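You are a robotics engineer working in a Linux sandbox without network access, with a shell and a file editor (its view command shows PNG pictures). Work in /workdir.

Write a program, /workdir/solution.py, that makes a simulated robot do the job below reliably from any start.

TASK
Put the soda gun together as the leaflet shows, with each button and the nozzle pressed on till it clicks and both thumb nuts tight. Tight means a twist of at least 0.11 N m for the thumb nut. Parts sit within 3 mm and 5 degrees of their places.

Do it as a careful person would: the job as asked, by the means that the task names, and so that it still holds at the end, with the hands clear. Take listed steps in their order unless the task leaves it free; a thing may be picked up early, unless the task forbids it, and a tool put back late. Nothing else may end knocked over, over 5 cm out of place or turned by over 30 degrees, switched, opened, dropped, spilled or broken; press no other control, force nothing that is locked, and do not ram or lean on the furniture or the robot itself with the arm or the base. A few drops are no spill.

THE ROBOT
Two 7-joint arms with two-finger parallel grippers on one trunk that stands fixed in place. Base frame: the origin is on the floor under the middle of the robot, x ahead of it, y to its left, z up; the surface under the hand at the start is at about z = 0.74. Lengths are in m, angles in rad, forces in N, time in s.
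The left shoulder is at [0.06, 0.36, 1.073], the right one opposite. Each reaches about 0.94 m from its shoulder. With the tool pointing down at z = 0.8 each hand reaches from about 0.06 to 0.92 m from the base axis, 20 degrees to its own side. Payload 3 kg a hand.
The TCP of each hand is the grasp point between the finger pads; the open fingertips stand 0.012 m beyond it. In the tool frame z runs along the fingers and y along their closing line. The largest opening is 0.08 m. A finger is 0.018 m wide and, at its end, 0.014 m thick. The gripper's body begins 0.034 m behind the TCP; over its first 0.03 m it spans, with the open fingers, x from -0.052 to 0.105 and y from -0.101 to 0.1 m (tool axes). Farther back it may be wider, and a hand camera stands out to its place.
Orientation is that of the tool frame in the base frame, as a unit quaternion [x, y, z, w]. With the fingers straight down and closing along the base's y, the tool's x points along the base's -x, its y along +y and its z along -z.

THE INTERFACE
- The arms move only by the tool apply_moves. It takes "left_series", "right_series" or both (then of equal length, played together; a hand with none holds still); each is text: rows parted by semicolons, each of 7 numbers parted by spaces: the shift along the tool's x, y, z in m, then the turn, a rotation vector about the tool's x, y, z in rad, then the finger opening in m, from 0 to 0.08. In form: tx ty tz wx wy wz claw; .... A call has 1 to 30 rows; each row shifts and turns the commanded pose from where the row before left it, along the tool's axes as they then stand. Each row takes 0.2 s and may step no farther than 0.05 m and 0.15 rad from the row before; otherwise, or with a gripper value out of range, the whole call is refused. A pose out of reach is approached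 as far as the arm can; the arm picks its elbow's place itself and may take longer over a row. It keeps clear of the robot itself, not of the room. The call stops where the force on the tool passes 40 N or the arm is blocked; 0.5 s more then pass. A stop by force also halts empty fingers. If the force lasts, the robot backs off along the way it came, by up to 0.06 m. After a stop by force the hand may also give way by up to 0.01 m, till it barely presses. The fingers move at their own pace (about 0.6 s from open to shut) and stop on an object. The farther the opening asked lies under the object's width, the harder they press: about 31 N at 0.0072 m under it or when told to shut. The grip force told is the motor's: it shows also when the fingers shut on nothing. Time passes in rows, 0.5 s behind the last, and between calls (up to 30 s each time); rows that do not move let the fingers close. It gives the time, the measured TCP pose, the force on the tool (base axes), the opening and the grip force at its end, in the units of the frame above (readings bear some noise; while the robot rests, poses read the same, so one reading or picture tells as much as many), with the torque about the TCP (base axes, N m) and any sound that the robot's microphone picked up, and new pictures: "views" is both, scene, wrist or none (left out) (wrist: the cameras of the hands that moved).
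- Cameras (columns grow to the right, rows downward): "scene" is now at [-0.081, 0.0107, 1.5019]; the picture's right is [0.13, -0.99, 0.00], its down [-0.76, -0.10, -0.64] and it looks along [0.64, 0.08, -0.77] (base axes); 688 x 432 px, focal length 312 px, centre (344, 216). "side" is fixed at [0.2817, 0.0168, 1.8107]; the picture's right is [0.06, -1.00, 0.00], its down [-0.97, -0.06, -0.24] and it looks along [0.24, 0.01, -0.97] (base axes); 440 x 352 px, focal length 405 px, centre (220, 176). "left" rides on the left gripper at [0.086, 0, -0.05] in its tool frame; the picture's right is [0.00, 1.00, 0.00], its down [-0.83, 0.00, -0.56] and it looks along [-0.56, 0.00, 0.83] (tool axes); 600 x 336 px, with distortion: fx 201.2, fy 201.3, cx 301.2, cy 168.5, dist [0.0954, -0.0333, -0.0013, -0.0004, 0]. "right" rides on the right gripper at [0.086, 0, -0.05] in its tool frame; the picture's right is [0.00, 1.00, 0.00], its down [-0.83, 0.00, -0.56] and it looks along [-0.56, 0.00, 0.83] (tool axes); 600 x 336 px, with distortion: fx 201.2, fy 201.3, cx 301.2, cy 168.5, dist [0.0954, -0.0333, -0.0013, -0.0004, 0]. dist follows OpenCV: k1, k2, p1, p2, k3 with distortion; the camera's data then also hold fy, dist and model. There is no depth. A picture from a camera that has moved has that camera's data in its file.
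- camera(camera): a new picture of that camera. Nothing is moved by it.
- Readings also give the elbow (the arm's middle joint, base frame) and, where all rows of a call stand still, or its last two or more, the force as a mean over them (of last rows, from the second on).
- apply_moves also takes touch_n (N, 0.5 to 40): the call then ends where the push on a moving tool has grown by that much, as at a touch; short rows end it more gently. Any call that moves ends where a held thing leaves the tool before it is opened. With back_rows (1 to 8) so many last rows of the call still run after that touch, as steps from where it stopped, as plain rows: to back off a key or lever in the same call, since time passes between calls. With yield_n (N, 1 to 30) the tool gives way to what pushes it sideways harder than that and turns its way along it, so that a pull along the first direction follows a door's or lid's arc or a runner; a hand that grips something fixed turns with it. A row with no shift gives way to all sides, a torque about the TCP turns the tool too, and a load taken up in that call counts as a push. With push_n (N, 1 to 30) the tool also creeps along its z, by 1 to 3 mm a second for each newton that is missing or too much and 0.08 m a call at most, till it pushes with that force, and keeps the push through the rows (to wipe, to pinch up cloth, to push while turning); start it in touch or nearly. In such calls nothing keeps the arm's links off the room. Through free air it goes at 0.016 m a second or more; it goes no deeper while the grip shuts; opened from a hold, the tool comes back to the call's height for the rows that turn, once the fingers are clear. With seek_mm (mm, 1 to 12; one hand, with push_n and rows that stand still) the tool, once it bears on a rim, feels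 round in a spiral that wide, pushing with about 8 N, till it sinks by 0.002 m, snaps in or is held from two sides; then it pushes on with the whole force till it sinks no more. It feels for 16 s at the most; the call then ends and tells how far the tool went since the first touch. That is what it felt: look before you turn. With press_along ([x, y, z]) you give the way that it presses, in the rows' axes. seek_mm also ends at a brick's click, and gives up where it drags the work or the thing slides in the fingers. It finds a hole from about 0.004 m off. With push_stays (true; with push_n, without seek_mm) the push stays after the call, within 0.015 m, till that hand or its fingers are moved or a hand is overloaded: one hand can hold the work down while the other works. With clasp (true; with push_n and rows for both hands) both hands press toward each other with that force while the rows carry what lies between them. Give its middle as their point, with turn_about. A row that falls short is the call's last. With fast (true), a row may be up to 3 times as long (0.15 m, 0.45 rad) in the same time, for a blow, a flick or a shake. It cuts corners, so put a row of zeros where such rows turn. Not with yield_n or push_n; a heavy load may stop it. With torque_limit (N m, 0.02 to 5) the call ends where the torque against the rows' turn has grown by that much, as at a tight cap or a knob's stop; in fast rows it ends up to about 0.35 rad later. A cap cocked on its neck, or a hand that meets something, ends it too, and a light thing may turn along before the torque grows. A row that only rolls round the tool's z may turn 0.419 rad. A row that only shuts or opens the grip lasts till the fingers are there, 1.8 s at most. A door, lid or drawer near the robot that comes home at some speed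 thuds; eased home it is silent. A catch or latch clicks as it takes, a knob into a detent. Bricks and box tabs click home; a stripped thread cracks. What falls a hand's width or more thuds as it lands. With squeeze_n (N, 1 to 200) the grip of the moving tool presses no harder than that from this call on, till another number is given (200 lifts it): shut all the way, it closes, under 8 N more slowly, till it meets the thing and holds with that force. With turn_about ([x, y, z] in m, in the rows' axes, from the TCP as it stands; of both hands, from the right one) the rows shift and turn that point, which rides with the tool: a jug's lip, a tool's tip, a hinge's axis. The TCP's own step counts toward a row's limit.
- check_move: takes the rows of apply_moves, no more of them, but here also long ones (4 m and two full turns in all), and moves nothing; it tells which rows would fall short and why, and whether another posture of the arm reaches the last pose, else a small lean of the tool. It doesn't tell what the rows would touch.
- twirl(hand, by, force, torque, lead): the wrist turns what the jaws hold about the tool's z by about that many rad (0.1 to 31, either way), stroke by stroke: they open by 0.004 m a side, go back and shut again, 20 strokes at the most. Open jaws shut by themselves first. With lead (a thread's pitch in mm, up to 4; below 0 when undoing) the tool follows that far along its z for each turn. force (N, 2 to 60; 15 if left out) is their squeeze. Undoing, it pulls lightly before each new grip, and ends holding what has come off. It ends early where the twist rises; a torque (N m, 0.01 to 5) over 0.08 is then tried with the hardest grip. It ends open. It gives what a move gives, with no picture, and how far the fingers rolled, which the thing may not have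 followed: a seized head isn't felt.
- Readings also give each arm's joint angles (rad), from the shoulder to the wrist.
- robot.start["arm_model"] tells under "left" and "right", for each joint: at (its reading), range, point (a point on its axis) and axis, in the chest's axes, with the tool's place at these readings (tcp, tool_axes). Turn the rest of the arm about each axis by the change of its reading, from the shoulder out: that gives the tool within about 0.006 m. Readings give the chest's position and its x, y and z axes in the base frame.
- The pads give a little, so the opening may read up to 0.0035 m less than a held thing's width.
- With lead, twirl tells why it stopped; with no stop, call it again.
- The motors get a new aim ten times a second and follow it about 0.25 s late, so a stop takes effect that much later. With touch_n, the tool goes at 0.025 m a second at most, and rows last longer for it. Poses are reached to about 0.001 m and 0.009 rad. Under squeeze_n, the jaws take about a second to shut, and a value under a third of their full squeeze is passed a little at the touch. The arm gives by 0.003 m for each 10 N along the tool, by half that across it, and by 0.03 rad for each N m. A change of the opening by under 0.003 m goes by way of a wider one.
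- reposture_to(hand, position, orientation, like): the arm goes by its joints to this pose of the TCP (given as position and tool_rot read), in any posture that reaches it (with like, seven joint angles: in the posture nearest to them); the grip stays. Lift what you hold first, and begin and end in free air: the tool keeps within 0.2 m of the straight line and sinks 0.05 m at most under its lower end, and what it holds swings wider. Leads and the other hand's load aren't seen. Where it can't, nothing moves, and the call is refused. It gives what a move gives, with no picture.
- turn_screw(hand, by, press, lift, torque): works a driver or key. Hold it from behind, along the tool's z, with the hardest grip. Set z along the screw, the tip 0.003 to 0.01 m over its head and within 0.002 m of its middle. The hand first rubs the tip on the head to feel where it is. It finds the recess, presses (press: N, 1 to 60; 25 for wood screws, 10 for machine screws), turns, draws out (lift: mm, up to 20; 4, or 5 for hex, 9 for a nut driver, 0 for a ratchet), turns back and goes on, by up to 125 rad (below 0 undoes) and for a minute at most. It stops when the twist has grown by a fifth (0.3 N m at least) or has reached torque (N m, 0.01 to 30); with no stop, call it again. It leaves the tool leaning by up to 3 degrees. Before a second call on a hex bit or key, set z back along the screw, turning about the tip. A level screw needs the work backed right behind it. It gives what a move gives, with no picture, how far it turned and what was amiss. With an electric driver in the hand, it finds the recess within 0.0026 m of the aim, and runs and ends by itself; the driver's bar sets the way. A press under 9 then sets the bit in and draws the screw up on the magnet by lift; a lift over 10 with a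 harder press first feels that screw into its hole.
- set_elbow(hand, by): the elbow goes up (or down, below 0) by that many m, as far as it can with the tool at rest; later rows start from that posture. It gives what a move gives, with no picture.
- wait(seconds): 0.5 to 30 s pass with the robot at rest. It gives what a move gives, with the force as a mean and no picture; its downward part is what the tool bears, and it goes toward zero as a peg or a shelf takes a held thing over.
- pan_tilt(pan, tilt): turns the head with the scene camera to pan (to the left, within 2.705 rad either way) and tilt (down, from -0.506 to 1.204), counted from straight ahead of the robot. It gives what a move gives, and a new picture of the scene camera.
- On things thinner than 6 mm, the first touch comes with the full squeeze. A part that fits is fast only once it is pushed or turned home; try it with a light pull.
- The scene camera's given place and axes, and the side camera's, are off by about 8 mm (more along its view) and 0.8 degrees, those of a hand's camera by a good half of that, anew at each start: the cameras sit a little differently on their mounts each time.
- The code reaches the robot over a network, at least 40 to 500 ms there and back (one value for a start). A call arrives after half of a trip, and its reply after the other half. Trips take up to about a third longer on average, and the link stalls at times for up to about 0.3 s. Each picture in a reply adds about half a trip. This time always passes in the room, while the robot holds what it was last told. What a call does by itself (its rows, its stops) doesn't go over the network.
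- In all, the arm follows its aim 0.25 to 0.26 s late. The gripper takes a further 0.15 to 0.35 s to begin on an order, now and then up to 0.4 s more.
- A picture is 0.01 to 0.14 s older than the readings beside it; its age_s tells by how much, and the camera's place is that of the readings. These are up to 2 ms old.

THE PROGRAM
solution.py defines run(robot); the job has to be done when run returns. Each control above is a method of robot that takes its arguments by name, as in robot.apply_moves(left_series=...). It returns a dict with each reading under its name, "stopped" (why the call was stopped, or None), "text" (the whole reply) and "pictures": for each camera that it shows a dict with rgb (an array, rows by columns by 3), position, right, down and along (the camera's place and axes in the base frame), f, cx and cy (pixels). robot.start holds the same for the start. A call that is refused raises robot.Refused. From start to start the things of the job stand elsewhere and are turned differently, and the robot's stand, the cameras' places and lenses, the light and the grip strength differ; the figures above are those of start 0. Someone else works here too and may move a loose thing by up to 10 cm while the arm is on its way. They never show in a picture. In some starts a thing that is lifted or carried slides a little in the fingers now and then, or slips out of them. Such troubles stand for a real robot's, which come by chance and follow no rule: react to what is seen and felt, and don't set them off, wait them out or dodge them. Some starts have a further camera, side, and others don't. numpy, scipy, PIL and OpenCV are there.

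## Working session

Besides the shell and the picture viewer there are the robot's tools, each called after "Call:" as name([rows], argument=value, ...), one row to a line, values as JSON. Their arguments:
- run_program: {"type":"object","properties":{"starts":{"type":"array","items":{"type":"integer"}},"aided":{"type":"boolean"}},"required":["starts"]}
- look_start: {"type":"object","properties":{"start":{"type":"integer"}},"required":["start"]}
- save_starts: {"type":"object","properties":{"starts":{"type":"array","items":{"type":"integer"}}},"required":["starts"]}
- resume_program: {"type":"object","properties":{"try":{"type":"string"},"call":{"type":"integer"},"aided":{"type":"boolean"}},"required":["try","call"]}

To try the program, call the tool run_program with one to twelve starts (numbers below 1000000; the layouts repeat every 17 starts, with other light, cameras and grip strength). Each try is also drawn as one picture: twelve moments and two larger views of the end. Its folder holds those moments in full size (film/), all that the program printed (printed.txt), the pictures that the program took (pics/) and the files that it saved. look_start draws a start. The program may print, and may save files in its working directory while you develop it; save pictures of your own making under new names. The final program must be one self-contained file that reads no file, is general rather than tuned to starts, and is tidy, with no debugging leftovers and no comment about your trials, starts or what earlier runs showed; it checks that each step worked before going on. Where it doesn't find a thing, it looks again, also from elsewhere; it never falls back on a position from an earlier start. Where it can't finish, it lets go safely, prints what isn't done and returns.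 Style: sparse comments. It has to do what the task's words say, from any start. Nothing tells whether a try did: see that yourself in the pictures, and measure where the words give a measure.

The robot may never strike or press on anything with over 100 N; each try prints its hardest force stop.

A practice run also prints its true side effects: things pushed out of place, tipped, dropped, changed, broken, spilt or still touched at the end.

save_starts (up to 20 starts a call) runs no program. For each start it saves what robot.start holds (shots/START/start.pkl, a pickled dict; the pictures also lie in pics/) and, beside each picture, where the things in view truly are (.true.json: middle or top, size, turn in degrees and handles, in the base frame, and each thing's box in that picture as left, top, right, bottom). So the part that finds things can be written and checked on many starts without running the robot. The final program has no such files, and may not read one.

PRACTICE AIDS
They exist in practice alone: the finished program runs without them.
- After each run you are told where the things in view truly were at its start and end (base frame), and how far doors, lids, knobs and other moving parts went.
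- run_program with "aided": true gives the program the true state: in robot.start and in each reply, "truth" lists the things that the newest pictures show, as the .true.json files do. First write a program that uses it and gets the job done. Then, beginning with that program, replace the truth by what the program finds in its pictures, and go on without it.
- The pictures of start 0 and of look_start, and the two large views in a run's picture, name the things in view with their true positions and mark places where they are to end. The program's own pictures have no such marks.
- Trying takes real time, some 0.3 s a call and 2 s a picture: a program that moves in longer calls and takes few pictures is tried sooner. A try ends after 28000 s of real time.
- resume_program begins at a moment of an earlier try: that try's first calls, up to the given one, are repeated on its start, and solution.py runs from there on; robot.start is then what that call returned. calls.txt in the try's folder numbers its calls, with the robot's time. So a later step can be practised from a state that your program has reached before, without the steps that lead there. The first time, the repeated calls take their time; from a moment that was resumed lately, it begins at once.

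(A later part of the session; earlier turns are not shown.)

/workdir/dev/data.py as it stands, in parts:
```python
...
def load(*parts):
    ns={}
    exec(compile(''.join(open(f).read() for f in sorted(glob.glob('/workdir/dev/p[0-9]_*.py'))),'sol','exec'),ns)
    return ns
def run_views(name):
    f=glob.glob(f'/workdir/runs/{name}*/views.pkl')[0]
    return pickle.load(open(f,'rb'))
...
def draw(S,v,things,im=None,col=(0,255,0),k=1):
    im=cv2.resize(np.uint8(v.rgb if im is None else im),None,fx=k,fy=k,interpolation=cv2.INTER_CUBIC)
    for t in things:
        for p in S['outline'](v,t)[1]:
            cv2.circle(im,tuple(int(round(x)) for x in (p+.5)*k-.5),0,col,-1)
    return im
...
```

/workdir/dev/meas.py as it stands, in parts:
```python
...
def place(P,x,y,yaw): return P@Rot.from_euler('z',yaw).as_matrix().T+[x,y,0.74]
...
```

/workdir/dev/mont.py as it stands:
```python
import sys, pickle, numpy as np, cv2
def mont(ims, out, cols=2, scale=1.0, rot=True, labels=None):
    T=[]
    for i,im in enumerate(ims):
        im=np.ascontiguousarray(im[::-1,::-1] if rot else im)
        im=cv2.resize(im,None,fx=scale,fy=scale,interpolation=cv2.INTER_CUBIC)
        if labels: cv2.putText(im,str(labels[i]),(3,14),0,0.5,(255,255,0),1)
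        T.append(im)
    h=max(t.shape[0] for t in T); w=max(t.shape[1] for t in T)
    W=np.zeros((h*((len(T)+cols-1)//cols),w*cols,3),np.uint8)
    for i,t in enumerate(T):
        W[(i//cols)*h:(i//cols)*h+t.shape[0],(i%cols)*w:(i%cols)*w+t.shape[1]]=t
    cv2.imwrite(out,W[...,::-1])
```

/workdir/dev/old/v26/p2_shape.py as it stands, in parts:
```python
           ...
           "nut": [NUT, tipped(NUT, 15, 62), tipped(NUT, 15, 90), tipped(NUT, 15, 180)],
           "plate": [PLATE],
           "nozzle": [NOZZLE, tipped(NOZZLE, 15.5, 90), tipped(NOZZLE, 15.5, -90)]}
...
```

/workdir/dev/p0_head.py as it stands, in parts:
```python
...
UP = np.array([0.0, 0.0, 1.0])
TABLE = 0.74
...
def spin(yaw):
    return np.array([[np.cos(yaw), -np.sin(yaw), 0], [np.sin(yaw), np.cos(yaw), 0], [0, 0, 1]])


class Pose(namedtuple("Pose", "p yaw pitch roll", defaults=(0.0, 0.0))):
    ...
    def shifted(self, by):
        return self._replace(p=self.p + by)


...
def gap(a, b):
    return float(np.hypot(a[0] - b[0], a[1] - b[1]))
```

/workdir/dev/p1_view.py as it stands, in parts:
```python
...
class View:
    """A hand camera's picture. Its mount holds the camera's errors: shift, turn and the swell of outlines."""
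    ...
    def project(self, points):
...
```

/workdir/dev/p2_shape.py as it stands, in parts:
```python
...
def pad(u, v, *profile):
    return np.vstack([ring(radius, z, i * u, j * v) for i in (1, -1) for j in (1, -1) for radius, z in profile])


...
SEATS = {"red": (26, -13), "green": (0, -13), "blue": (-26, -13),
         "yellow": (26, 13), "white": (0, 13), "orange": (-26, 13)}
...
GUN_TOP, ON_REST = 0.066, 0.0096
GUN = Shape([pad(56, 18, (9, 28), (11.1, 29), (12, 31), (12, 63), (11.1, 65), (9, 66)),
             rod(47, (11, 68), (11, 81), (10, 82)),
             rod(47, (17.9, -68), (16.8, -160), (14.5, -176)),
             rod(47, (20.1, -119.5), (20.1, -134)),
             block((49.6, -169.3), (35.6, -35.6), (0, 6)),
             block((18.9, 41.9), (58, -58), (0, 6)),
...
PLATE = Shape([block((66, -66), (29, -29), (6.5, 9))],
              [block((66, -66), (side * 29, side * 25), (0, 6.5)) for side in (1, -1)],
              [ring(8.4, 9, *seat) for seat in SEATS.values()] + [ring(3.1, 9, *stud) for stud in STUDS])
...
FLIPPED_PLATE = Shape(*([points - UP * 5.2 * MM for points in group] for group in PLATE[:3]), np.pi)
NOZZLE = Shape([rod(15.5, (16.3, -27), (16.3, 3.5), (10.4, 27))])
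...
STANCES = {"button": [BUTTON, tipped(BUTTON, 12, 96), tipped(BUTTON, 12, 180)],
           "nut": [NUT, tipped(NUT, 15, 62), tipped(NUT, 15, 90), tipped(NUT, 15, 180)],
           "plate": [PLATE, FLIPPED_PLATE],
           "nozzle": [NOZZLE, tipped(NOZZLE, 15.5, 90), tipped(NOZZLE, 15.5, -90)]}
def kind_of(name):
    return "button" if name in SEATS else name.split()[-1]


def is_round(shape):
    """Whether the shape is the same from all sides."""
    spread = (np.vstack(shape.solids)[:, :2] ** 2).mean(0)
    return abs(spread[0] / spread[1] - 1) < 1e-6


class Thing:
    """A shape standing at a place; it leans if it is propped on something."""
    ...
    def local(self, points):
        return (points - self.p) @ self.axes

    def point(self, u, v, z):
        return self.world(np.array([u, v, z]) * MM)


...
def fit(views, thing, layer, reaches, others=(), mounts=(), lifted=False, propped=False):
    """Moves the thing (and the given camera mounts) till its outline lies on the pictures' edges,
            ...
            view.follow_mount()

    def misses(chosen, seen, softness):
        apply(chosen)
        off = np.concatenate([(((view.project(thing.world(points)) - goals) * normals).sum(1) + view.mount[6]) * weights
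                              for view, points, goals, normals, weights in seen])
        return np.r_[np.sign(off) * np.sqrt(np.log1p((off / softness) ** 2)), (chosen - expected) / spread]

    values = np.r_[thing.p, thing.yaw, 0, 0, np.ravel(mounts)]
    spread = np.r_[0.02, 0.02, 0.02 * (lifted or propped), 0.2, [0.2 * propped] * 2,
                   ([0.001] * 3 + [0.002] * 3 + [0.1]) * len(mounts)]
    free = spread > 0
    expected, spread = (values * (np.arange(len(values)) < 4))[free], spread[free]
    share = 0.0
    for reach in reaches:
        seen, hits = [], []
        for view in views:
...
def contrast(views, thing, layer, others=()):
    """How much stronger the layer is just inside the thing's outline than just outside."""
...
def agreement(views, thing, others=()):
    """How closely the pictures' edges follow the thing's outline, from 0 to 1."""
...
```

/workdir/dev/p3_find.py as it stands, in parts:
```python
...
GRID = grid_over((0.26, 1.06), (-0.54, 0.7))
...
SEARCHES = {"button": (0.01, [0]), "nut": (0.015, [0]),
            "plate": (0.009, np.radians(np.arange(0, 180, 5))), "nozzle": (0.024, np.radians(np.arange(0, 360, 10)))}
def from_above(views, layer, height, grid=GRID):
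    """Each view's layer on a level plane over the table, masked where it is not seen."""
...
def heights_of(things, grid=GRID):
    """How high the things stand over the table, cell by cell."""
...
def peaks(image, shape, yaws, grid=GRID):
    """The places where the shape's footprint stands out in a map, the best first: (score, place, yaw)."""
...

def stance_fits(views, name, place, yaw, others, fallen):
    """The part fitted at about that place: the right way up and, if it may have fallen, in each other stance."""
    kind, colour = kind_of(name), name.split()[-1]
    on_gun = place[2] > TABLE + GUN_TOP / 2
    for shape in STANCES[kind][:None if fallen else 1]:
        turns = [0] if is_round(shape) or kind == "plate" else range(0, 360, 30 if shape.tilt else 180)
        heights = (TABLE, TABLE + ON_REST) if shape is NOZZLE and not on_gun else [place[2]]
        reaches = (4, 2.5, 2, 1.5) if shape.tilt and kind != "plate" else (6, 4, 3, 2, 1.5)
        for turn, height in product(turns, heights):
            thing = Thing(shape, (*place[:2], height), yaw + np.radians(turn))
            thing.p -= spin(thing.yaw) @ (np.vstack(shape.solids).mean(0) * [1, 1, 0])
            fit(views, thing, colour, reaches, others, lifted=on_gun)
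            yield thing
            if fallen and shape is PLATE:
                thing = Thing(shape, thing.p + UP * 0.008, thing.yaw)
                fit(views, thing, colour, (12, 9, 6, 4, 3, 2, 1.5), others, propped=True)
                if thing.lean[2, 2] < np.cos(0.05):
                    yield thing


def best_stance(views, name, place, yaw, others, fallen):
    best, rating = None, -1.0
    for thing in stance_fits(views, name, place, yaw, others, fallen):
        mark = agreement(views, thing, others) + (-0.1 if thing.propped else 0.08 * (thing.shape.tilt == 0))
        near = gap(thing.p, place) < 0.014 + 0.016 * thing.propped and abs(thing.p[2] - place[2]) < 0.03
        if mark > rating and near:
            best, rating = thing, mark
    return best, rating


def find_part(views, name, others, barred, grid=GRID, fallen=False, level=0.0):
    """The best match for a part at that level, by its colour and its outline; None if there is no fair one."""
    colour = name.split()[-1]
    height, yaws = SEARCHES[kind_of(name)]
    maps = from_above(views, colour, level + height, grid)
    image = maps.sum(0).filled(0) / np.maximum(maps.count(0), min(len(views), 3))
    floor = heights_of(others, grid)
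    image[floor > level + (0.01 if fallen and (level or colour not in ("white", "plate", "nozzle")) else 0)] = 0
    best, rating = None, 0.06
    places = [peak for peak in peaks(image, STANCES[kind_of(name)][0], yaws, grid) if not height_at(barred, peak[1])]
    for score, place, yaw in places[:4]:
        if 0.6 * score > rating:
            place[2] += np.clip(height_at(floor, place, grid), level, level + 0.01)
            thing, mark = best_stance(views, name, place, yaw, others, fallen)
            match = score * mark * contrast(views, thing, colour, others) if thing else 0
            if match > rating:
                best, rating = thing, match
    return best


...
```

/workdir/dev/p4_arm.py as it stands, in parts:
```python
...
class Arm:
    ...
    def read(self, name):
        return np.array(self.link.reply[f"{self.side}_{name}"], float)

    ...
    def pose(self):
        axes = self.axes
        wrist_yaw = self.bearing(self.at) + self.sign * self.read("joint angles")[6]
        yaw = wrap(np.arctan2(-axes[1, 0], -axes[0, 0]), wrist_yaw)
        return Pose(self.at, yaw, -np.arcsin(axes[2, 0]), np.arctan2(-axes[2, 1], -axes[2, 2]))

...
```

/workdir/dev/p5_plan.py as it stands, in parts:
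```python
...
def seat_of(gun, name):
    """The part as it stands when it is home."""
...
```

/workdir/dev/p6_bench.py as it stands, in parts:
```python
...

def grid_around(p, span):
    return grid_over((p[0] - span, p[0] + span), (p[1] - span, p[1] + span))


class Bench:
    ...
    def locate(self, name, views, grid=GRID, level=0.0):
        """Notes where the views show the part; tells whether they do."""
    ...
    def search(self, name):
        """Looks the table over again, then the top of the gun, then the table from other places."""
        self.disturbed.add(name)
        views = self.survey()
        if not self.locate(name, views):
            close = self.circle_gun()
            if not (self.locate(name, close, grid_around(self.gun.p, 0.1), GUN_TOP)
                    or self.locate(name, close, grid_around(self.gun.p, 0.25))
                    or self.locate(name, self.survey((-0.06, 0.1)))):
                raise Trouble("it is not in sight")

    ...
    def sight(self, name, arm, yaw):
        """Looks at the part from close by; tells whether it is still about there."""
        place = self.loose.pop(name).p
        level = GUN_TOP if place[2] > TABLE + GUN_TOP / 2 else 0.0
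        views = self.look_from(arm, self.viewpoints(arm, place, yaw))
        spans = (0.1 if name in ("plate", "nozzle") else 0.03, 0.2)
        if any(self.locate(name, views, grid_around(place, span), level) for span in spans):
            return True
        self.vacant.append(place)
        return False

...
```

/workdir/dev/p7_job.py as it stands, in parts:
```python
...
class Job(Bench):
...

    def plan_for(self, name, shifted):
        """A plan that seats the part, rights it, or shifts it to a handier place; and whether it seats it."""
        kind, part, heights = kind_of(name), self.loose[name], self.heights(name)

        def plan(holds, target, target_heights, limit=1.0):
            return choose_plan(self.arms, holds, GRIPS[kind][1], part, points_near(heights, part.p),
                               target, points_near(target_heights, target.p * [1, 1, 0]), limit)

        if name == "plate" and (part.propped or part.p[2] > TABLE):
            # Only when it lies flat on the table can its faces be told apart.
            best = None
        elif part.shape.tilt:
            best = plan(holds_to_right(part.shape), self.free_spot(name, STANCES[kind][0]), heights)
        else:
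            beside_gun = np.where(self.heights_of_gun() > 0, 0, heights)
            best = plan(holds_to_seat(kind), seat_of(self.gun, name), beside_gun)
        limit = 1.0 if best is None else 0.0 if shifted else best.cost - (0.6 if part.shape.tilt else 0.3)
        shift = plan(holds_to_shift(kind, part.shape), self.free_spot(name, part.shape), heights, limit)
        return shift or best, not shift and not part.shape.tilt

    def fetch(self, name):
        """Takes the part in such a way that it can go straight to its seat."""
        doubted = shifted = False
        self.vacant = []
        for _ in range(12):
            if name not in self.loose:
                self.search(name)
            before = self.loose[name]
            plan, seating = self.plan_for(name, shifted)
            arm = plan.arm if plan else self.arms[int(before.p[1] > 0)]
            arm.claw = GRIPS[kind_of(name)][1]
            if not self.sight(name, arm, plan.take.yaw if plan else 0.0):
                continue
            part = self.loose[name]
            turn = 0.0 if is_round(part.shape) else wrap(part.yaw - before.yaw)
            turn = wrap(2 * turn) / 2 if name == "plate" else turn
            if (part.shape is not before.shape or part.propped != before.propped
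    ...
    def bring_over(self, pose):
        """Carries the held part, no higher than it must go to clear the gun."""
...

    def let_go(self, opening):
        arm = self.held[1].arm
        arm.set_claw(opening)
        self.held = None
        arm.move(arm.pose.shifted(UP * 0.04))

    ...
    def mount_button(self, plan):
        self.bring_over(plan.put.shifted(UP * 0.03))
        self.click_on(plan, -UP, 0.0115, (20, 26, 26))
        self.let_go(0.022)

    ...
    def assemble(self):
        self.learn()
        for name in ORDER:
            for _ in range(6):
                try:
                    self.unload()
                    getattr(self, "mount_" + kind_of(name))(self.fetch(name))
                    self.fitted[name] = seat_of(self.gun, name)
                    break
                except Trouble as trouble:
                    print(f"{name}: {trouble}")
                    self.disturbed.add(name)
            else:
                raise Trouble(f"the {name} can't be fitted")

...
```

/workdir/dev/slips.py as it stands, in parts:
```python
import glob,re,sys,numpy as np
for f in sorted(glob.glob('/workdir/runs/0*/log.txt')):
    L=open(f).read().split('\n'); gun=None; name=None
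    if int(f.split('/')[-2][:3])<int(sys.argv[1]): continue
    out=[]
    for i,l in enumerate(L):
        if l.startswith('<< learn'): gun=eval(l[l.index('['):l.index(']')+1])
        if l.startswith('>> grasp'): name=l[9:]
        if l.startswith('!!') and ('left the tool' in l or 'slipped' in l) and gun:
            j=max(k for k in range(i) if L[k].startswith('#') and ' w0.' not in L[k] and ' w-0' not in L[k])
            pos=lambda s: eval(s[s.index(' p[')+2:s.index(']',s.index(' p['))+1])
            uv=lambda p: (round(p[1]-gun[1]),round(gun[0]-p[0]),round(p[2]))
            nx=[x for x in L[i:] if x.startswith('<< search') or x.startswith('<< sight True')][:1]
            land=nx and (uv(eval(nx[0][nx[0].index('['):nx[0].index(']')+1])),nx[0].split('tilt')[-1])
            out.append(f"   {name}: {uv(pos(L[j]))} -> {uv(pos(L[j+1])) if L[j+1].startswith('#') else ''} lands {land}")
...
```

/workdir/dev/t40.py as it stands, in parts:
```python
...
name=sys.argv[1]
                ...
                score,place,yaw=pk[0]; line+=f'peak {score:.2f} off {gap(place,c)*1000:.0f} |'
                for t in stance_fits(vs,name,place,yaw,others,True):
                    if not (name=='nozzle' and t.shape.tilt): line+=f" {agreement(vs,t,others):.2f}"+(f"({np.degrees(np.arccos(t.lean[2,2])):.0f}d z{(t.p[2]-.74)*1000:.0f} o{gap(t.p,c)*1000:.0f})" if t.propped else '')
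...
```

```bash
cd /workdir; cat dev/drops.py | head -40; python3 dev/drops.py 031 420 | grep -v -E "^[a-z ]+ #[0-9]+: [^!]{0,200} G M *$" | cut -c1-520
```

```text
import glob,re,sys,numpy as np
for f in sorted(glob.glob(f'/workdir/runs/{sys.argv[1]}*/log.txt')):
    L=open(f).read().split('\n'); print('==',f.split('/')[-2]); cur=None; n=0; out=''
    for l in L:
        if l.startswith('#'): n=int(l.split()[0][1:])
        if l.startswith('<< learn'): gun=eval(l[l.index('['):l.index(']')+1])
        uv=lambda p: f"({p[1]-gun[1]:.0f},{gun[0]-p[0]:.0f},{p[2]:.0f})"
        vec=lambda l: eval(l[l.index('['):l.index(']')+1])
        if l.startswith('DROP'): cur=l[5:l.index(' d ')]; out+=f'\n{cur} #{n}:'; key=cur.split()[-1]
        elif not cur: continue
        elif l.startswith('   truth') and key in l.replace('nozzle rest','') and (key!='plate' or 'plate' in l):
            p=np.array(vec(l))*1000-[0,0,740]; out+=f" T{uv(p)}{float(l.split('tilt')[1].split()[0]):.0f}"
        elif l.startswith('<< search'): out+=f" S{uv(vec(l))}{l.split()[-1]}"
        elif l.startswith('<< sight True'): out+=f" s{uv(vec(l))}{l.split()[-1]}"
        elif l.startswith('<< sight False'): out+=' s-'
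        elif l.startswith('<< plan_for'): out+=' P-' if 'None' in l else f" P{l.split('cost')[1].split()[0]}"
        elif l.startswith('>> grasp'): out+=' G'
        elif l.startswith('>> set_down'): out+=' D'
        elif l.startswith('>> mount'): out+=' M'
        elif l.startswith('!! attempt') and 'test drop' not in l: out+=f' !#{n} '+' '.join(l.split()[-5:])
        elif l.startswith('LOST'): out+=' LOST'; cur=None
        if l.startswith('>> plan_for') and cur and cur not in l: cur=None
    for o in out.split('\n'): print(o[:int(sys.argv[2])] + (' ... '+o[-60:] if len(o)>int(sys.argv[2]) else ''))
== 031_start18

white #499: T(7,55,8)180 S(6,55,0)180 P0.78 s(7,55,0)180 G D P0.48 T(239,153,8)180 s(239,153,0)180 G D P0.30 T(236,151,8)95 s(234,155,0)96 P0.79 s(237,149,0)96 P0.49 s(237,149,0)96 G D P0.30 s(234,153,0)180 P0.48 s(234,153,0)180 G D P0.30 T(238,150,8)95 s(237,153,0)96 P0.79 s(237,153,0)96 G D P0.30 T(235,153,8)0 s(235,153,0)0 G M
plate #780: T(3,95,18)150 S(0,99,10)1000 P0.59 s- !#879 it is not in sight S(0,99,10)1000 P0.59 s- !#978 it is not in sight LOST
== 031_start21

plate #708: T(-16,146,4)0 S(-16,147,0)0 P0.33 s(-16,147,0)0 G M !#749 is now the measured one T(-10,163,4)0 S(-10,164,0)0 P0.15 s(-9,164,0)0 G M T(-0,2,124)0
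== 031_start23

yellow #194: T(14,0,74)0 S(14,1,67)0 P- s(14,1,67)0 P0.20 s(14,0,67)0 P- s(14,0,67)0 P0.20 s(14,-0,67)0 P- s(14,-0,68)0 P0.20 s(14,-0,67)0 P- s(14,-0,67)0 P0.20 s(14,-0,67)0 P- s(15,-0,67)0 P0.21 s(14,-0,67)0 P- s(15,-0,67)0 P0.21 s(15,0,67)0 !#339 yellow it can't be fetched P- s(15,0,67)0 P0.20 s(15,0,68)0 P- s(15,-0,67)0 P0.21 s(15,-0,67)0 P- s(15,0,67)0 P0.20 s(15,-0,67)0 P- s(15,-0,67)0 P0.20 s(15,-0,67)0 P- s(15 ... 8)0 P0.21 s(14,-0,67)0 !#434 yellow it can't be fetched LOST
white #451: T(0,7,78)39 S(563,-339,0)96 P- s- S(226,-164,0)96 P- s- S(-183,-153,0)96 P- s- S(0,6,69)0 P- s(2,10,68)0 P- s(3,4,69)96 P- s(2,9,64)180 P- s(0,6,75)96 P0.83 s(-0,5,74)96 P- s(2,10,68)0 P- s(2,10,68)0 P0.17 T(0,12,78)0 s(0,13,70)0 P0.66 s(0,13,70)0 G D !#661 white it can't be fetched P0.17 T(-17,166,8)0 s(-17,166,0)0 G M
plate #795: T(-50,93,4)180 S(-50,93,0)180 P- s(-50,94,0)180 P0.65 T(-40,147,4)180 s(-40,147,0)180 P0.25 s(-40,147,0)180 G D P0.66 T(-18,165,4)180 s(-18,165,0)180 G D P0.20 T(-18,166,4)0 s(-19,166,0)0 P0.20 s(-18,166,0)0 G M T(0,1,123)0 !#919 go down over the buttons D P0.20 T(-16,167,4)0 s(-17,168,0)0 P0.18 s(-17,168,0)0 G M T(-1,1,119)0 !#960 go down over the buttons LOST
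front nut #988: T(55,-121,10)180 S(55,-121,0)180 P0.21 s(55,-121,0)180 T(88,-49,10)180 P0.22 s(88,-50,0)180 P0.68 s(88,-49,0)180 G D P0.11 T(175,133,10)62 s(174,137,0)62 P0.75 s(174,137,0)62 G D P0.11 T(174,137,10)0 s(174,136,0)0 G M
== 031_start25

blue #168: T(-117,55,8)0 S(-115,54,0)0 P0.94 s(-118,54,0)0 G !#201 along as the tool got P0.96 s(-118,54,0)0 G !#212 along as the tool got LOST
plate #467: T(-60,95,4)180 S(-60,94,0)180 P- s(-60,94,0)180 P0.24 T(-102,131,4)180 s(-103,130,0)180 G D P0.78 s(80,242,0)180 G D !#540 is now the measured one T(195,287,4)180 S(195,286,0)180 P0.65 s(195,286,0)180 G D P0.18 T(77,244,4)0 s(76,243,0)0 P0.18 s(76,243,0)0 G M !#608 is now the measured one LOST
== 031_start27

red #68: T(-1,-76,8)95 S(-1,-71,0)96 P- s(-1,-71,0)96 P0.64 T(12,-75,8)95 s(12,-71,0)96 P- s(13,-70,0)96 P0.49 T(32,-72,8)95 s(32,-68,0)96 P0.75 s(32,-68,0)96 G D P0.47 T(254,152,8)95 s(257,153,0)96 G D P0.09 T(259,150,8)0 s(259,151,0)0 G M
plate #637: T(-27,79,8)6 S(-27,79,3)1000 P- s(-27,79,4)1000 P0.35 T(-17,127,4)0 s(-17,127,0)0 P0.32 s(-17,127,0)0 G M T(0,-1,124)0
rear nut #853: T(-39,70,10)180 S(-37,71,0)0 P0.48 s(-38,70,0)180 P0.66 s(-38,71,0)180 G D P0.17 T(28,182,11)90 s(33,179,0)90 P0.65 s(32,179,0)90 G D P0.17 T(29,185,10)0 s(31,185,0)180 P0.64 s(29,186,0)0 P0.17 s(30,186,0)0 G M
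== 031_start29

yellow #192: T(91,-62,8)95 S(91,-61,0)96 P0.49 s(91,-58,0)96 G D !#233 is now the measured one T(140,58,8)95 S(138,59,0)96 P0.70 s(139,60,0)96 G D P0.67 T(76,240,8)95 s(80,240,0)96 G D P0.17 T(78,236,8)0 s(79,236,0)0 G M
white #342: T(13,2,74)180 S(230,-170,0)96 P- s- S(-179,-189,0)96 P- s- S(13,1,66)180 P- s(13,1,67)180 P0.46 T(9,10,77)130 s(9,14,72)0 P0.85 s(10,7,67)96 P- s(8,13,74)0 P0.73 s(10,7,68)96 P- s(8,13,74)0 P0.73 s(11,7,69)96 P- s(12,6,62)96 P- s(8,13,73)0 P0.78 s(11,6,69)96 !#514 white it can't be fetched P- s(9,6,67)96 P- s(9,13,73)0 P0.81 s(10,7,67)96 P- s(8,13,73)0 P0.77 s(10,7,67)96 P- s(12,6,63)96 P- s- S(-180,-189, ... 96 P- s- S(230,-170,0)96 P- s- !#741 it is not in sight LOST
orange #754: T(-103,96,8)95 S(-103,96,0)0 P0.04 s(-102,93,0)96 P0.17 s(-102,92,0)96 G D P0.67 T(76,240,8)95 s(80,239,0)96 G D P0.15 T(80,240,8)0 s(80,239,0)0 G M !#845 is now the measured one T(-17,68,8)95 S(-16,65,0)96 P0.49 s(-15,65,0)96 G D P0.67 s(80,238,0)96 G D P0.15 s(80,239,0)0 G M
plate #946: T(-9,12,87)6 S(-9,11,82)1000 P0.35 s(-9,11,82)1000 G D P0.19 T(79,238,4)0 s(80,237,0)0 G M T(-1,2,122)1 !#1042 go down over the buttons T(1,0,79)15 S(1,2,75)1000 P- s(1,2,75)1000 P0.72 s(1,1,68)0 P- s(1,1,75)1000 P- s(1,2,75)1000 P0.74 s(0,1,67)0 P- s(2,1,68)0 !#1148 hand can get at it LOST
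front nut #1164: T(165,-148,10)62 S(166,-146,0)0 P0.34 s(169,-145,0)0 G D P0.24 T(74,238,10)62 s(79,238,0)62 P0.36 s(78,237,0)62 G D P0.24 T(79,240,10)0 s(79,240,0)0 G M !#1275 does not turn down tight T(55,0,87)0 !#1351 it is not in sight LOST
rear nut #1367: T(-337,-406,9)81 !#1439 it is not in sight !#1511 it is not in sight LOST
== 031_start31

white #285: T(-10,125,8)0 S(-8,124,0)0 P0.17 s(-9,124,0)0 G !#321 on it as they should P0.18 T(-23,215,8)0 s(-21,215,0)0 P0.19 s(-22,214,0)0 G M
plate #471: T(5,-0,89)9 !#543 it is not in sight !#614 it is not in sight LOST
front nut #632: T(49,61,10)0 S(50,59,0)0 P0.47 s(49,60,0)0 G D P0.15 T(-21,185,10)0 s(-20,184,0)0 G M !#699 along as the tool got D P0.15 T(-21,188,10)0 s(-20,186,0)0 G M !#724 along as the tool got LOST
rear nut #752: T(-63,22,76)0 S(-62,21,66)0 P0.19 s(-62,21,66)0 G M !#825 along as the tool got D P0.13 T(106,158,10)0 s(107,156,0)0 G M
== 031_start33

green #132: T(-10,17,74)180 S(-10,17,66)180 P0.72 s(-9,18,68)180 G D P0.43 T(251,175,8)180 s(250,175,0)180 G D P0.16 T(253,171,8)95 s(251,175,0)96 P0.07 s(252,174,0)96 G D P0.49 T(248,173,8)95 s(251,174,0)96 G D P0.16 T(252,175,8)0 s(251,175,0)0 G M
blue #307: T(-114,-90,8)95 S(-116,-88,0)96 P- s(-116,-88,0)96 P- T(-87,-96,8)95 s(-88,-93,0)96 P- s(-88,-93,0)96 P- T(-63,-113,8)95 s(-63,-110,0)96 P- s(-63,-110,0)96 P- T(-42,-112,8)95 s(-43,-108,0)96 P- s(-43,-108,0)96 P- T(-66,-109,8)95 s(-66,-110,0)96 P- s(-64,-106,0)96 P- s(-64,-106,0)96 P- T(-58,-112,8)95 s(-57,-110,0)96 P- s(-57,-110,0)96 !#460 blue it can't be fetched P- T(-51,-116,8)95 s(-50,-113,0)96 P- s(- ... ,0)96 P- s(-60,-112,0)96 !#596 blue it can't be fetched LOST
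white #636: T(11,1,74)95 S(555,-340,0)96 P- s(564,-169,0)96 P- s- S(134,-187,0)96 P- s- S(8,-2,66)96 P- s(8,-2,66)96 P0.48 s(10,0,64)96 P- s(8,-2,66)96 P0.48 s(14,-3,64)96 P- s(8,-2,66)96 P- s(8,-2,66)96 P0.48 s(9,-1,66)96 P- s(8,-2,66)96 P0.48 s(9,0,65)96 !#839 white it can't be fetched P- s(8,-2,67)96 P0.48 s(9,-1,66)96 P- s(9,-1,66)96 P0.48 s(9,-1,66)96 P- s(8,-1,66)96 P0.48 s(8,0,66)96 P- s(8,-0,66)96 P0.48 s(8,- ... 7)96 P0.92 s(8,-0,66)96 !#964 white it can't be fetched LOST
plate #999: T(3,9,89)0 !#1070 it is not in sight !#1142 it is not in sight LOST
rear nut #1182: T(-63,75,11)90 S(-63,70,0)90 P0.39 s(-63,70,0)90 G D P0.66 T(75,202,11)90 s(80,202,0)90 G D !#1238 is now the measured one T(107,200,11)90 S(107,194,0)90 P0.64 s(107,195,0)90 G D P0.13 T(81,202,10)0 s(81,201,0)0 G M
```

```bash
cd /workdir; python3 dev/slips.py 24 | grep -v " 0$" | cut -c1-140; python3 dev/drops.py 031 420 | grep -A30 "== 031_start23" | grep nozzle | head -2
```

```text
024_start53 3
   yellow: (236, 151, 17) ->  lands ((297, 333, 0), ' 180')
   rear nut: (15, 120, 22) ->  lands ((-17, 91, 0), ' 180')
   nozzle: (234, 10, 31) ->  lands ((280, 21, -4), ' 0')
024_start54 1
   rear nut: (-324, 170, 140) -> (-87, 22, 136) lands ((-159, 138, 0), ' 90')
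026_start68 1
   white: (-40, 114, 140) -> (1, 10, 140) lands ((-14, 51, 0), ' 0')
026_start71 3
   front nut: (55, -1, 104) ->  lands ((55, 0, 80), ' 0')
   front nut: (55, -1, 102) ->  lands ((55, 0, 80), ' 0')
   front nut: (57, 0, 109) ->  lands []
026_start79 1
   rear nut: (-21, 133, 21) ->  lands ((-65, 105, 0), ' 180')
026_start80 2
   plate: (-178, 207, 138) -> (-71, 83, 141) lands ((-153, 178, 0), ' 0')
   nozzle: (112, 98, 140) -> (120, 0, 140) lands ((-34, 428, 0), ' 0')
026_start81 1
   front nut: (160, 76, 142) -> (54, 0, 138) lands ((86, -2, 0), ' 90')
027_start23 2
   plate: (40, 1, 132) ->  lands ((103, 195, 0), ' 0')
   plate: (40, 1, 132) ->  lands ((103, 195, 0), ' 0')
029_start30 4
   plate: (-76, 242, 15) ->  lands ((-118, 218, 0), ' 0')
   plate: (-76, 242, 15) ->  lands ((-118, 218, 0), ' 0')
   plate: (-118, 218, 39) ->  lands []
   plate: (-118, 218, 39) ->  lands []
030_start85 2
   white: (-40, 115, 16) ->  lands ((-41, 114, 0), ' 0')
   nozzle: (118, -1, 113) -> (118, 1, 56) lands ((122, -2, 0), ' 0')
030_start92 2
   red: (-102, 79, 15) ->  lands ((-99, 80, 0), ' 0')
   rear nut: (-134, 124, 21) ->  lands ((-133, 121, 0), ' 0')
030_start93 2
   white: (74, 132, 114) -> (23, 50, 115) lands ((59, 105, 0), ' 0')
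   front nut: (80, 241, 21) -> (80, 240, 41) lands ((80, 240, 0), ' 0')
030_start95 1
   front nut: (154, 69, 22) ->  lands ((155, 69, 0), ' 0')
030_start96 2
   white: (203, 214, 117) -> (52, 62, 114) lands ((115, 127, 0), ' 0')
   orange: (367, 235, 118) -> (159, 116, 115) lands ((222, 138, 0), ' 96')
031_start21 2
   plate: (-16, 146, 35) ->  lands ((-10, 164, 0), ' 0')
   plate: (-16, 146, 35) ->  lands ((-10, 164, 0), ' 0')
031_start25 6
   orange: (283, 150, 114) -> (166, 100, 114) lands ((357, 266, 0), ' 96')
   orange: (283, 150, 114) -> (166, 100, 114) lands ((357, 266, 0), ' 96')
   plate: (145, 242, 246) -> (120, 259, 245) lands ((195, 286, 0), ' 180')
   plate: (145, 242, 246) -> (120, 259, 245) lands ((195, 286, 0), ' 180')
   plate: (76, 243, 34) ->  lands ((82, 36, 0), ' 0')
   plate: (76, 243, 34) ->  lands ((82, 36, 0), ' 0')
031_start29 4
   yellow: (90, -59, 133) -> (88, 11, 133) lands ((138, 59, 0), ' 96')
   yellow: (90, -59, 133) -> (88, 11, 133) lands ((138, 59, 0), ' 96')
   orange: (80, 239, 135) -> (-29, 13, 135) lands ((-16, 65, 0), ' 96')
   orange: (80, 239, 135) -> (-29, 13, 135) lands ((-16, 65, 0), ' 96')
031_start33 2
   rear nut: (98, 203, 29) ->  lands ((107, 194, 0), ' 90')
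   rear nut: (98, 203, 29) ->  lands ((107, 194, 0), ' 90')
nozzle #1241: T(480,-53,16)90 S(475,-53,0)0 P0.15 s(480,-53,0)0 P0.28 s(480,-53,0)0 G M
nozzle #916: T(150,18,16)90 S(150,17,0)0 P0.19 s(150,18,0)0 G M
```

```bash
cd /workdir/dev; cat > t44.py <<'E'
"""plate on the gun / propped: replay of the views after given call"""
from data import *
S=load(); globals().update(S)
rows=[]
for run,n0,first,count,level,c in (('031_start31',471,8,8,GUN_TOP,(5,0)),('031_start33',999,8,8,GUN_TOP,(3,9)),('031_start29',946,8,8,GUN_TOP,(-9,12)),('031_start18',780,8,2,0,(3,95)),('031_start18',780,0,8,0,(3,95))):
    D=run_views(run); gun=Thing(GUN,*D['gun']); others=[gun]+[seat_of(gun,n) for n in SEATS]
    es=[e for e in D['views'] if e['n']>n0][first:first+count]
    vs=[View(e['pic'],e['width'],D['mounts'][e['side']]) for e in es]; del D
    c=gun.point(*c,0); grid=grid_around(gun.p if level else c,.1)
    h,yaws=SEARCHES['plate']
    for dz in (0,.018):
        maps=from_above(vs,'plate',level+h+dz,grid)
        image = maps.sum(0).filled(0) / np.maximum(maps.count(0), min(len(vs), 3))
        for masked in (1,0):
            im=image.copy(); 
            if masked: im[heights_of(others,grid)>level+(.01 if level else 0)]=0
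            print(run,dz,masked,[(round(float(s),2),round(gap(p,c)*1000),round(np.degrees(y))) for s,p,y in peaks(im,PLATE,yaws,grid)[:3]])
    r=find_part(vs,'plate',others,np.zeros(GRID.shape[:2],bool),grid,True,level)
    print('  =>',r and (gun.local(r.p)*1000, np.degrees(r.yaw), np.degrees(r.shape.tilt), np.degrees(np.arccos(r.lean[2,2])), agreement(vs,r,others), contrast(vs,r,'plate',others)))
    for v in vs[::max(len(vs)//2,1)]:
        q=v.project(c+UP*(level+.02)).astype(int); q=np.clip(q,0,[600,336])
        im=np.pad(draw(S,v,[r] if r else [],im=255*(v.rgb/255)**.8,k=1),((150,150),(150,150),(0,0)))
        rows.append(im[q[1]+30:q[1]+270,q[0]+30:q[0]+270])
cv2.imwrite('/workdir/v/a.png',np.vstack([np.hstack(rows[i::2]) for i in (0,1)])[...,::-1])
E
python3 t44.py; grep -A8 "^#19[0-9]" ../runs/031_start25/log.txt | sed -n '/plan_for blue/,$p' | cut -c1-190 | tail -22
```

```text
031_start31 0 1 [(0.27, 5, 90), (0.22, 26, 90), (0.21, 96, 90)]
031_start31 0 0 [(0.22, 17, 115), (0.22, 13, 110), (0.17, 96, 90)]
031_start31 0.018 1 [(0.37, 1, 120), (0.25, 26, 90), (0.23, 96, 90)]
031_start31 0.018 0 [(0.44, 1, 120), (0.22, 24, 115), (0.21, 22, 115)]
  => None
031_start33 0 1 [(0.27, 9, 0), (0.26, 16, 0), (0.21, 24, 0)]
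031_start33 0 0 [(0.18, 17, 10), (0.18, 92, 0), (0.18, 17, 15)]
031_start33 0.018 1 [(0.58, 1, 15), (0.3, 80, 0), (0.26, 55, 100)]
031_start33 0.018 0 [(0.63, 1, 15), (0.27, 24, 15), (0.27, 24, 15)]
  => None
031_start29 0 1 [(0.32, 3, 175), (0.23, 21, 5), (0.23, 25, 0)]
031_start29 0 0 [(0.23, 8, 170), (0.18, 15, 160), (0.16, 111, 0)]
031_start29 0.018 1 [(0.66, 1, 170), (0.31, 76, 0), (0.3, 23, 175)]
031_start29 0.018 0 [(0.64, 1, 170), (0.3, 25, 170), (0.29, 24, 170)]
  => (array([-8.7063, 11.3491, 82.3343]), np.float64(168.2742282539569), np.float64(0.0), np.float64(5.622490035886942), np.float64(0.4932861729078299), np.float32(0.8077476))
031_start18 0 1 [(0.39, 4, 120), (0.27, 17, 130), (0.18, 99, 85)]
031_start18 0 0 [(0.38, 4, 120), (0.25, 19, 130), (0.19, 58, 0)]
031_start18 0.018 1 [(0.45, 2, 125), (0.28, 19, 120), (0.19, 53, 30)]
031_start18 0.018 0 [(0.44, 2, 125), (0.28, 19, 120), (0.21, 62, 15)]
  => None
031_start18 0 1 [(0.45, 4, 125), (0.18, 104, 90), (0.18, 47, 125)]
031_start18 0 0 [(0.42, 4, 125), (0.24, 22, 130), (0.19, 51, 125)]
031_start18 0.018 1 [(0.38, 4, 125), (0.23, 104, 90), (0.17, 47, 130)]
031_start18 0.018 0 [(0.36, 4, 125), (0.17, 44, 140), (0.16, 94, 120)]
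  => (array([ 0.1968, 99.044 ,  9.7975]), np.float64(121.92144726384764), np.float64(0.0), np.float64(29.98384242433283), np.float64(0.44896635376232474), np.float32(0.68127334))
>> plan_for blue
<< plan_for blue cost 0.94 right (0.0, 0.0199, 0.1, 0.0, 0.0) take [629.3, -195.1, 19.9] 6.32 put [696.6, -106.0, 87.4] 7.07 direct True
>> sight blue
#191 t415 l apply 4  p[639.8, 257.7, 321.0] F[-0.2, -0.9, 0.0] w0.2 g17 m-0.03 j0.2 e0.34  
#192 t418 l repos 1  p[399.2, 389.5, 411.7] F[-0.7, -0.1, 0.0] w0.2 g17 m0.0 j0.0 e0.35  
#193 t422 r apply 16  p[686.8, -88.4, 138.2] F[0.5, 0.1, 0.6] w32.2 g0 m-0.04 j0.2 e-0.28  
#194 t423 r apply 1 {'views': 'wrist'} p[686.7, -88.7, 138.6] F[0.4, -0.9, -0.2] w32.2 g0 m-0.02 j0.2 e-0.28  
#195 t425 r apply 7  p[703.2, -289.8, 141.3] F[0.6, 0.7, 0.4] w32.2 g0 m0.01 j0.1 e-0.35  
#196 t426 r apply 1 {'views': 'wrist'} p[703.2, -290.1, 141.3] F[0.3, -0.1, 0.2] w32.2 g0 m0.01 j0.1 e-0.35  
<< sight True [630.1, -197.5, 0.0] yaw 13 tilt 0
>> approach blue
#197 t430 r apply 7  p[625.9, -195.5, 138.4] F[-0.8, -0.3, -0.6] w32.2 g0 m0.01 j0.2 e-0.32  
#198 t431 r apply 3  p[627.6, -198.4, 99.7] F[-0.5, -0.2, -0.1] w32.2 g0 m0.02 j0.1 e-0.32  
#199 t434 r apply 3 {'touch_n': 8} p[628.5, -197.9, 49.5] F[0.1, 0.9, 0.0] w32.2 g0 m0.01 j0.1 e-0.31  
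#200 t435 r apply 1 {'views': 'wrist'} p[628.5, -197.9, 49.6] F[0.1, 0.7, 0.4] w32.2 g0 m0.02 j0.1 e-0.31  
<< approach blue True
>> grasp blue
#201 t438 r apply 2 {'touch_n': 8} p[628.9, -196.5, 21.1] F[-0.3, -0.1, 0.3] w32.2 g0 m0.03 j0.1 e-0.31   2 (right hand): the force on the tool changed by as much as was asked
!! grasp the right arm was stopped: stopped in row 2 (right hand): the force on the tool changed by as much as was asked; the commanded pose now lies on the row's line, as far along as the t
!! attempt blue the right arm was stopped: stopped in row 2 (right hand): the force on the tool changed by as much as was asked; the commanded pose now lies on the row's line, as far along a
>> plan_for blue
<< plan_for blue cost 0.96 right (0.0, 0.0199, 0.1, 0.0, 0.0) take [629.6, -197.5, 19.9] 6.33 put [696.6, -106.0, 87.4] 7.07 direct True
```

View /workdir/v/a.png

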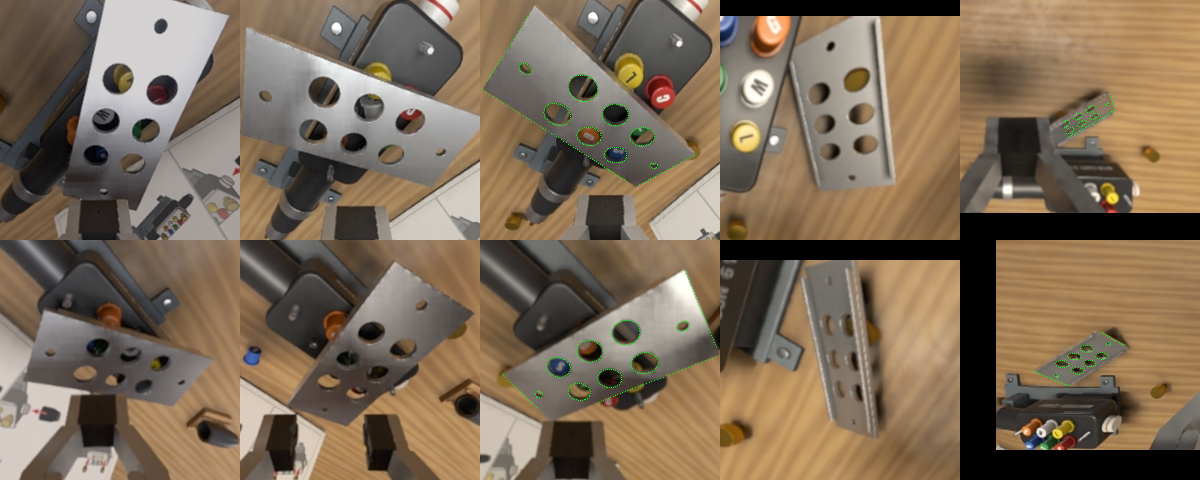

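```bash
cd /workdir/dev; python3 - <<'E'
def sub(p, *pairs):
    s=open(p).read()
    for a,b in pairs:
        assert s.count(a)==1,(p,a,s.count(a))
        s=s.replace(a,b)
    open(p,'w').write(s)
p='p3_find.py'; s=open(p).read()
a=s.index("def stance_fits"); b=s.index("def find_part")
s=s[:a]+'''def stance_fits(views, name, place, yaw, others, fallen):
    """The part fitted at about that place: the right way up and, if it may have fallen, in each other stance."""
    on_gun = place[2] > TABLE + GUN_TOP / 2
    for shape in STANCES[kind_of(name)][:None if fallen else 1]:
        turns = [0] if is_round(shape) or shape is PLATE else range(0, 360, 30 if shape.tilt else 180)
        heights = (TABLE, TABLE + ON_REST) if shape is NOZZLE and not on_gun else [place[2]]
        reaches = (4, 2.5, 2, 1.5) if shape.tilt else (6, 4, 3, 2, 1.5)
        for turn, height in product(turns, heights):
            thing = Thing(shape, (*place[:2], height), yaw + np.radians(turn))
            thing.p -= spin(thing.yaw) @ (np.vstack(shape.solids).mean(0) * [1, 1, 0])
            fit(views, thing, name.split()[-1], reaches, others, lifted=on_gun)
            yield thing


def fallen_plate_fits(views, place, yaw, others):
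    """The plate fitted freely: propped on something, or flat on the table on either face."""
    for lean in (0.0, 0.4, -0.4):
        plate = Thing(PLATE, place + UP * 0.025 * abs(lean), yaw)
        plate.lean = Rotation.from_rotvec([lean, 0, 0]).as_matrix()
        fit(views, plate, "plate", (12, 9, 6, 4, 3, 2, 1.5), others, propped=True)
        if plate.lean[2, 2] > np.cos(0.05) and plate.p[2] < TABLE + 0.003:
            plate = Thing(FLIPPED_PLATE if plate.p[2] < TABLE - 0.0026 else PLATE, (*plate.p[:2], TABLE), plate.yaw)
            fit(views, plate, "plate", (2, 1.5), others)
        yield plate


def best_stance(views, name, place, yaw, others, fallen):
    best, rating = None, -1.0
    for thing in (fallen_plate_fits(views, place, yaw, others) if fallen and name == "plate"
                  else stance_fits(views, name, place, yaw, others, fallen)):
        mark = agreement(views, thing, others) + 0.08 * (thing.shape.tilt == 0)
        near = gap(thing.p, place) < 0.014 + 0.016 * thing.propped and abs(thing.p[2] - place[2]) < 0.03
        if mark > rating and near:
            best, rating = thing, mark
    return best, rating


'''+s[b:]
open(p,'w').write(s)
sub('p2_shape.py',('''"plate": [PLATE, FLIPPED_PLATE],''','''"plate": [PLATE],'''),
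("thing.p, thing.yaw, 0, 0, np.ravel(mounts)]","thing.p, thing.yaw, Rotation.from_matrix(thing.lean).as_rotvec()[:2], np.ravel(mounts)]"))
sub('p6_bench.py',
("""            if not (self.locate(name, close, grid_around(self.gun.p, 0.1), GUN_TOP)
""","""            if not (self.locate(name, close, grid_around(self.gun.p, 0.1), level_on_gun(name))
"""),
("""        level = GUN_TOP if place[2]""","""        level = level_on_gun(name) if place[2]"""),
("""def grid_around(""","""def level_on_gun(name):
    \"\"\"The height at which a part lies if it has fallen onto the gun; the plate lies on the buttons.\"\"\"
    return GUN_TOP + 0.015 * (name == "plate")


def grid_around("""))
sub('p7_job.py',
("""        if name == "plate" and (part.propped or part.p[2] > TABLE):
            # Only when it lies flat on the table can its faces be told apart.
""","""        if part.propped:
"""),
("""    def plan_for(self, name, shifted):""","""    def plan_for(self, name, shifted, daring):"""),
("""target_heights, limit=1.0):""","""target_heights, limit=daring):"""),
("""        limit = 1.0 if best is None""","""        limit = daring if best is None"""),
("""    def fetch(self, name):
        \"\"\"Takes the part in such a way that it can go straight to its seat.\"\"\"
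""","""    def fetch(self, name, daring):
        \"\"\"Takes the part in such a way that it can go straight to its seat, by plans that cost no more than daring.\"\"\"
"""),
("self.plan_for(name, shifted)","self.plan_for(name, shifted, daring)"),
("""            for _ in range(6):
                try:""","""            for daring in (1.0, 0.9, 1.0, 0.8, 0.9, 1.0):
                try:"""),
("(self.fetch(name))","(self.fetch(name, daring))"),
("""    def let_go(self""","""    def bring_to_gun(self, pose):
        \"\"\"Comes in from the robot's side rather than along the parts that are already on.\"\"\"
        self.bring_over(pose.shifted([-0.05, 0, 0]))
        self.bring_over(pose)

    def let_go(self"""),
("""        self.bring_over(plan.put.shifted(UP * 0.03))
        self.click_on""","""        self.bring_to_gun(plan.put.shifted(UP * 0.03))
        self.click_on"""),
("""            self.bring_over(plan.put.shifted(UP * 0.03))
            arm.go""","""            self.bring_to_gun(plan.put.shifted(UP * 0.03))
            arm.go"""))
sub('t44.py',("    for dz in (0,.018):","    level+=.015*(level>0)\n    for dz in ():"))
sub('t40.py',("for t in stance_fits(vs,name,place,yaw,others,True):","for t in fallen_plate_fits(vs,place,yaw,others):"))
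E
sed -i "s/plan_for(\([^()]*\),False)/plan_for(\1,False,1.0)/; s/plan_for(\([^()]*\), *shifted)/plan_for(\1,shifted,1.0)/" t12.py t26.py; grep -n plan_for t12.py
python3 t44.py & python3 t40.py plate 027_start23 027_start21 027_start26 031_start25 031_start27 2>&1 | cut -c1-200 > /tmp/a.txt; wait; cat /tmp/a.txt
```

```text
18:            pl,seat=j.plan_for(n,shifted,1.0)
  => (array([ 5.9671, -1.5272, 84.687 ]), np.float64(116.06209470801521), np.float64(0.0), np.float64(8.443662859313509), np.float64(0.45787103871355883), np.float32(0.57706654))
  => (array([ 2.8751,  9.4516, 84.9908]), np.float64(13.105849765579908), np.float64(0.0), np.float64(0.13908004601514234), np.float64(0.47930633969464076), np.float32(0.66158795))
  => (array([-8.706 , 11.3487, 82.3363]), np.float64(168.27314005888462), np.float64(0.0), np.float64(5.614798531108553), np.float64(0.49328036807754183), np.float32(0.8075622))
  => (array([-0.0742, 98.4242, 10.4344]), np.float64(121.66414149123054), np.float64(0.0), np.float64(22.656833402431815), np.float64(0.4326396048741312), np.float32(0.6134416))
  => (array([ 0.2071, 99.0426,  9.8063]), np.float64(121.93331613964148), np.float64(0.0), np.float64(29.935815235723705), np.float64(0.45135257124351524), np.float32(0.68148035))
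23 sight 2 #826 tilt 0 z 0.004 peak 0.80 off 0 | 0.84 0.84 0.84 => tilt 0  off 0.4 c 0.84
23 search8 #844 tilt 180 z 0.004 peak 0.66 off 2 | 0.81 0.81 0.81 => tilt 180  off 0.6 c 0.82
23 sight 2 #864 tilt 180 z 0.004 peak 0.69 off 0 | 0.75 0.75 0.75 => tilt 180  off 1.1 c 0.83
23 sight 2 #878 tilt 180 z 0.004 peak 0.72 off 2 | 0.80 0.80 0.80 => tilt 180  off 0.5 c 0.71
23 search8 #900 tilt 174 z 0.008 peak 0.64 off 0 | 0.74(7d z-2 o1) 0.73(6d z-2 o1) 0.74(6d z-2 o1) => tilt 0 propped off 1.0 c 0.83
23 sight 2 #920 tilt 174 z 0.008 peak 0.70 off 0 | 0.85(7d z-2 o1) 0.85(7d z-2 o1) 0.85(7d z-2 o1) => tilt 0 propped off 1.1 c 0.77
23 sight 2 #933 tilt 180 z 0.004 peak 0.75 off 2 | 0.78 0.30(27d z13 o7) 0.78 => tilt 180  off 0.6 c 0.91
23 sight 2 #954 tilt 180 z 0.004 peak 0.77 off 2 | 0.80 0.80 0.80 => tilt 180  off 0.7 c 0.89
23 sight 2 #966 tilt 180 z 0.004 peak 0.77 off 0 | 0.83 0.27(19d z16 o8) 0.83 => tilt 180  off 0.9 c 0.89
23 sight 2 #979 tilt 180 z 0.004 peak 0.73 off 0 | 0.84 0.84 0.29(23d z5 o2) => tilt 180  off 0.5 c 0.74
23 sight 2 #1012 tilt 180 z 0.004 peak 0.75 off 0 | 0.75 0.75 0.75 => tilt 180  off 1.1 c 0.80
21 sight 2 #512 tilt 0 z 0.004 peak 0.75 off 0 | 0.67 0.67 0.67 => tilt 0  off 1.5 c 0.73
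21 search8 #529 tilt 9 z 0.014 peak 0.44 off 2 | 0.52(9d z10 o1) 0.51(9d z10 o0) 0.52(9d z10 o1) => tilt 0 propped off 0.7 c 0.52
21 search8 #549 tilt 9 z 0.014 peak 0.48 off 4 | 0.47(9d z9 o1) 0.47(9d z9 o1) 0.47(9d z9 o1) => tilt 0 propped off 0.8 c 0.78
26 sight 2 #717 tilt 0 z 0.004 peak 0.75 off 0 | 0.64 0.64 0.64 => tilt 0  off 0.6 c 0.73
26 search8 #733 tilt 167 z 0.019 peak 0.43 off 4 | 0.28(13d z11 o15) 0.27(13d z11 o15) 0.50(13d z11 o2) => tilt 0 propped off 2.1 c 0.62
26 search8 #753 tilt 167 z 0.019 peak 0.40 off 6 | 0.41(13d z11 o2) 0.40(13d z11 o2) 0.24(22d z10 o6) => tilt 0 propped off 2.0 c 0.73
25 sight 2 #454 tilt 0 z 0.004 peak 0.79 off 0 | 0.85 0.85 0.85 => tilt 0  off 0.8 c 0.88
25 search8 #471 tilt 180 z 0.004 peak 0.68 off 4 | 0.78 0.78 0.78 => tilt 180  off 1.4 c 0.83
25 sight 2 #494 tilt 180 z 0.004 peak 0.69 off 2 | 0.85 0.85 0.85 => tilt 180  off 1.0 c 0.84
25 sight 2 #507 tilt 180 z 0.004 peak 0.73 off 2 | 0.81 0.81 0.81 => tilt 180  off 1.3 c 0.75
25 search8 #544 tilt 180 z 0.004 peak 0.69 off 3 | 0.75 0.75 0.75 => tilt 180  off 1.1 c 0.82
25 sight 2 #565 tilt 180 z 0.004 peak 0.73 off 0 | 0.82 0.82 0.29(21d z4 o2) => tilt 180  off 0.8 c 0.76
25 sight 2 #593 tilt 0 z 0.004 peak 0.79 off 2 | 0.79 0.79 0.79 => tilt 0  off 1.2 c 0.86
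27 sight 2 #625 tilt 0 z 0.004 peak 0.74 off 0 | 0.63 0.63 0.62 => tilt 0  off 0.3 c 0.70
27 search8 #642 tilt 6 z 0.008 peak 0.60 off 2 | 0.66(7d z3 o0) 0.65(7d z3 o0) 0.66(7d z3 o0) => tilt 0 propped off 0.3 c 0.61
27 sight 2 #662 tilt 6 z 0.008 peak 0.69 off 0 | 0.63(6d z4 o0) 0.63(6d z4 o0) 0.63(6d z4 o0) => tilt 0 propped off 0.3 c 0.65
27 sight 2 #675 tilt 0 z 0.004 peak 0.74 off 0 | 0.66 0.66 0.66 => tilt 0  off 0.2 c 0.70
```

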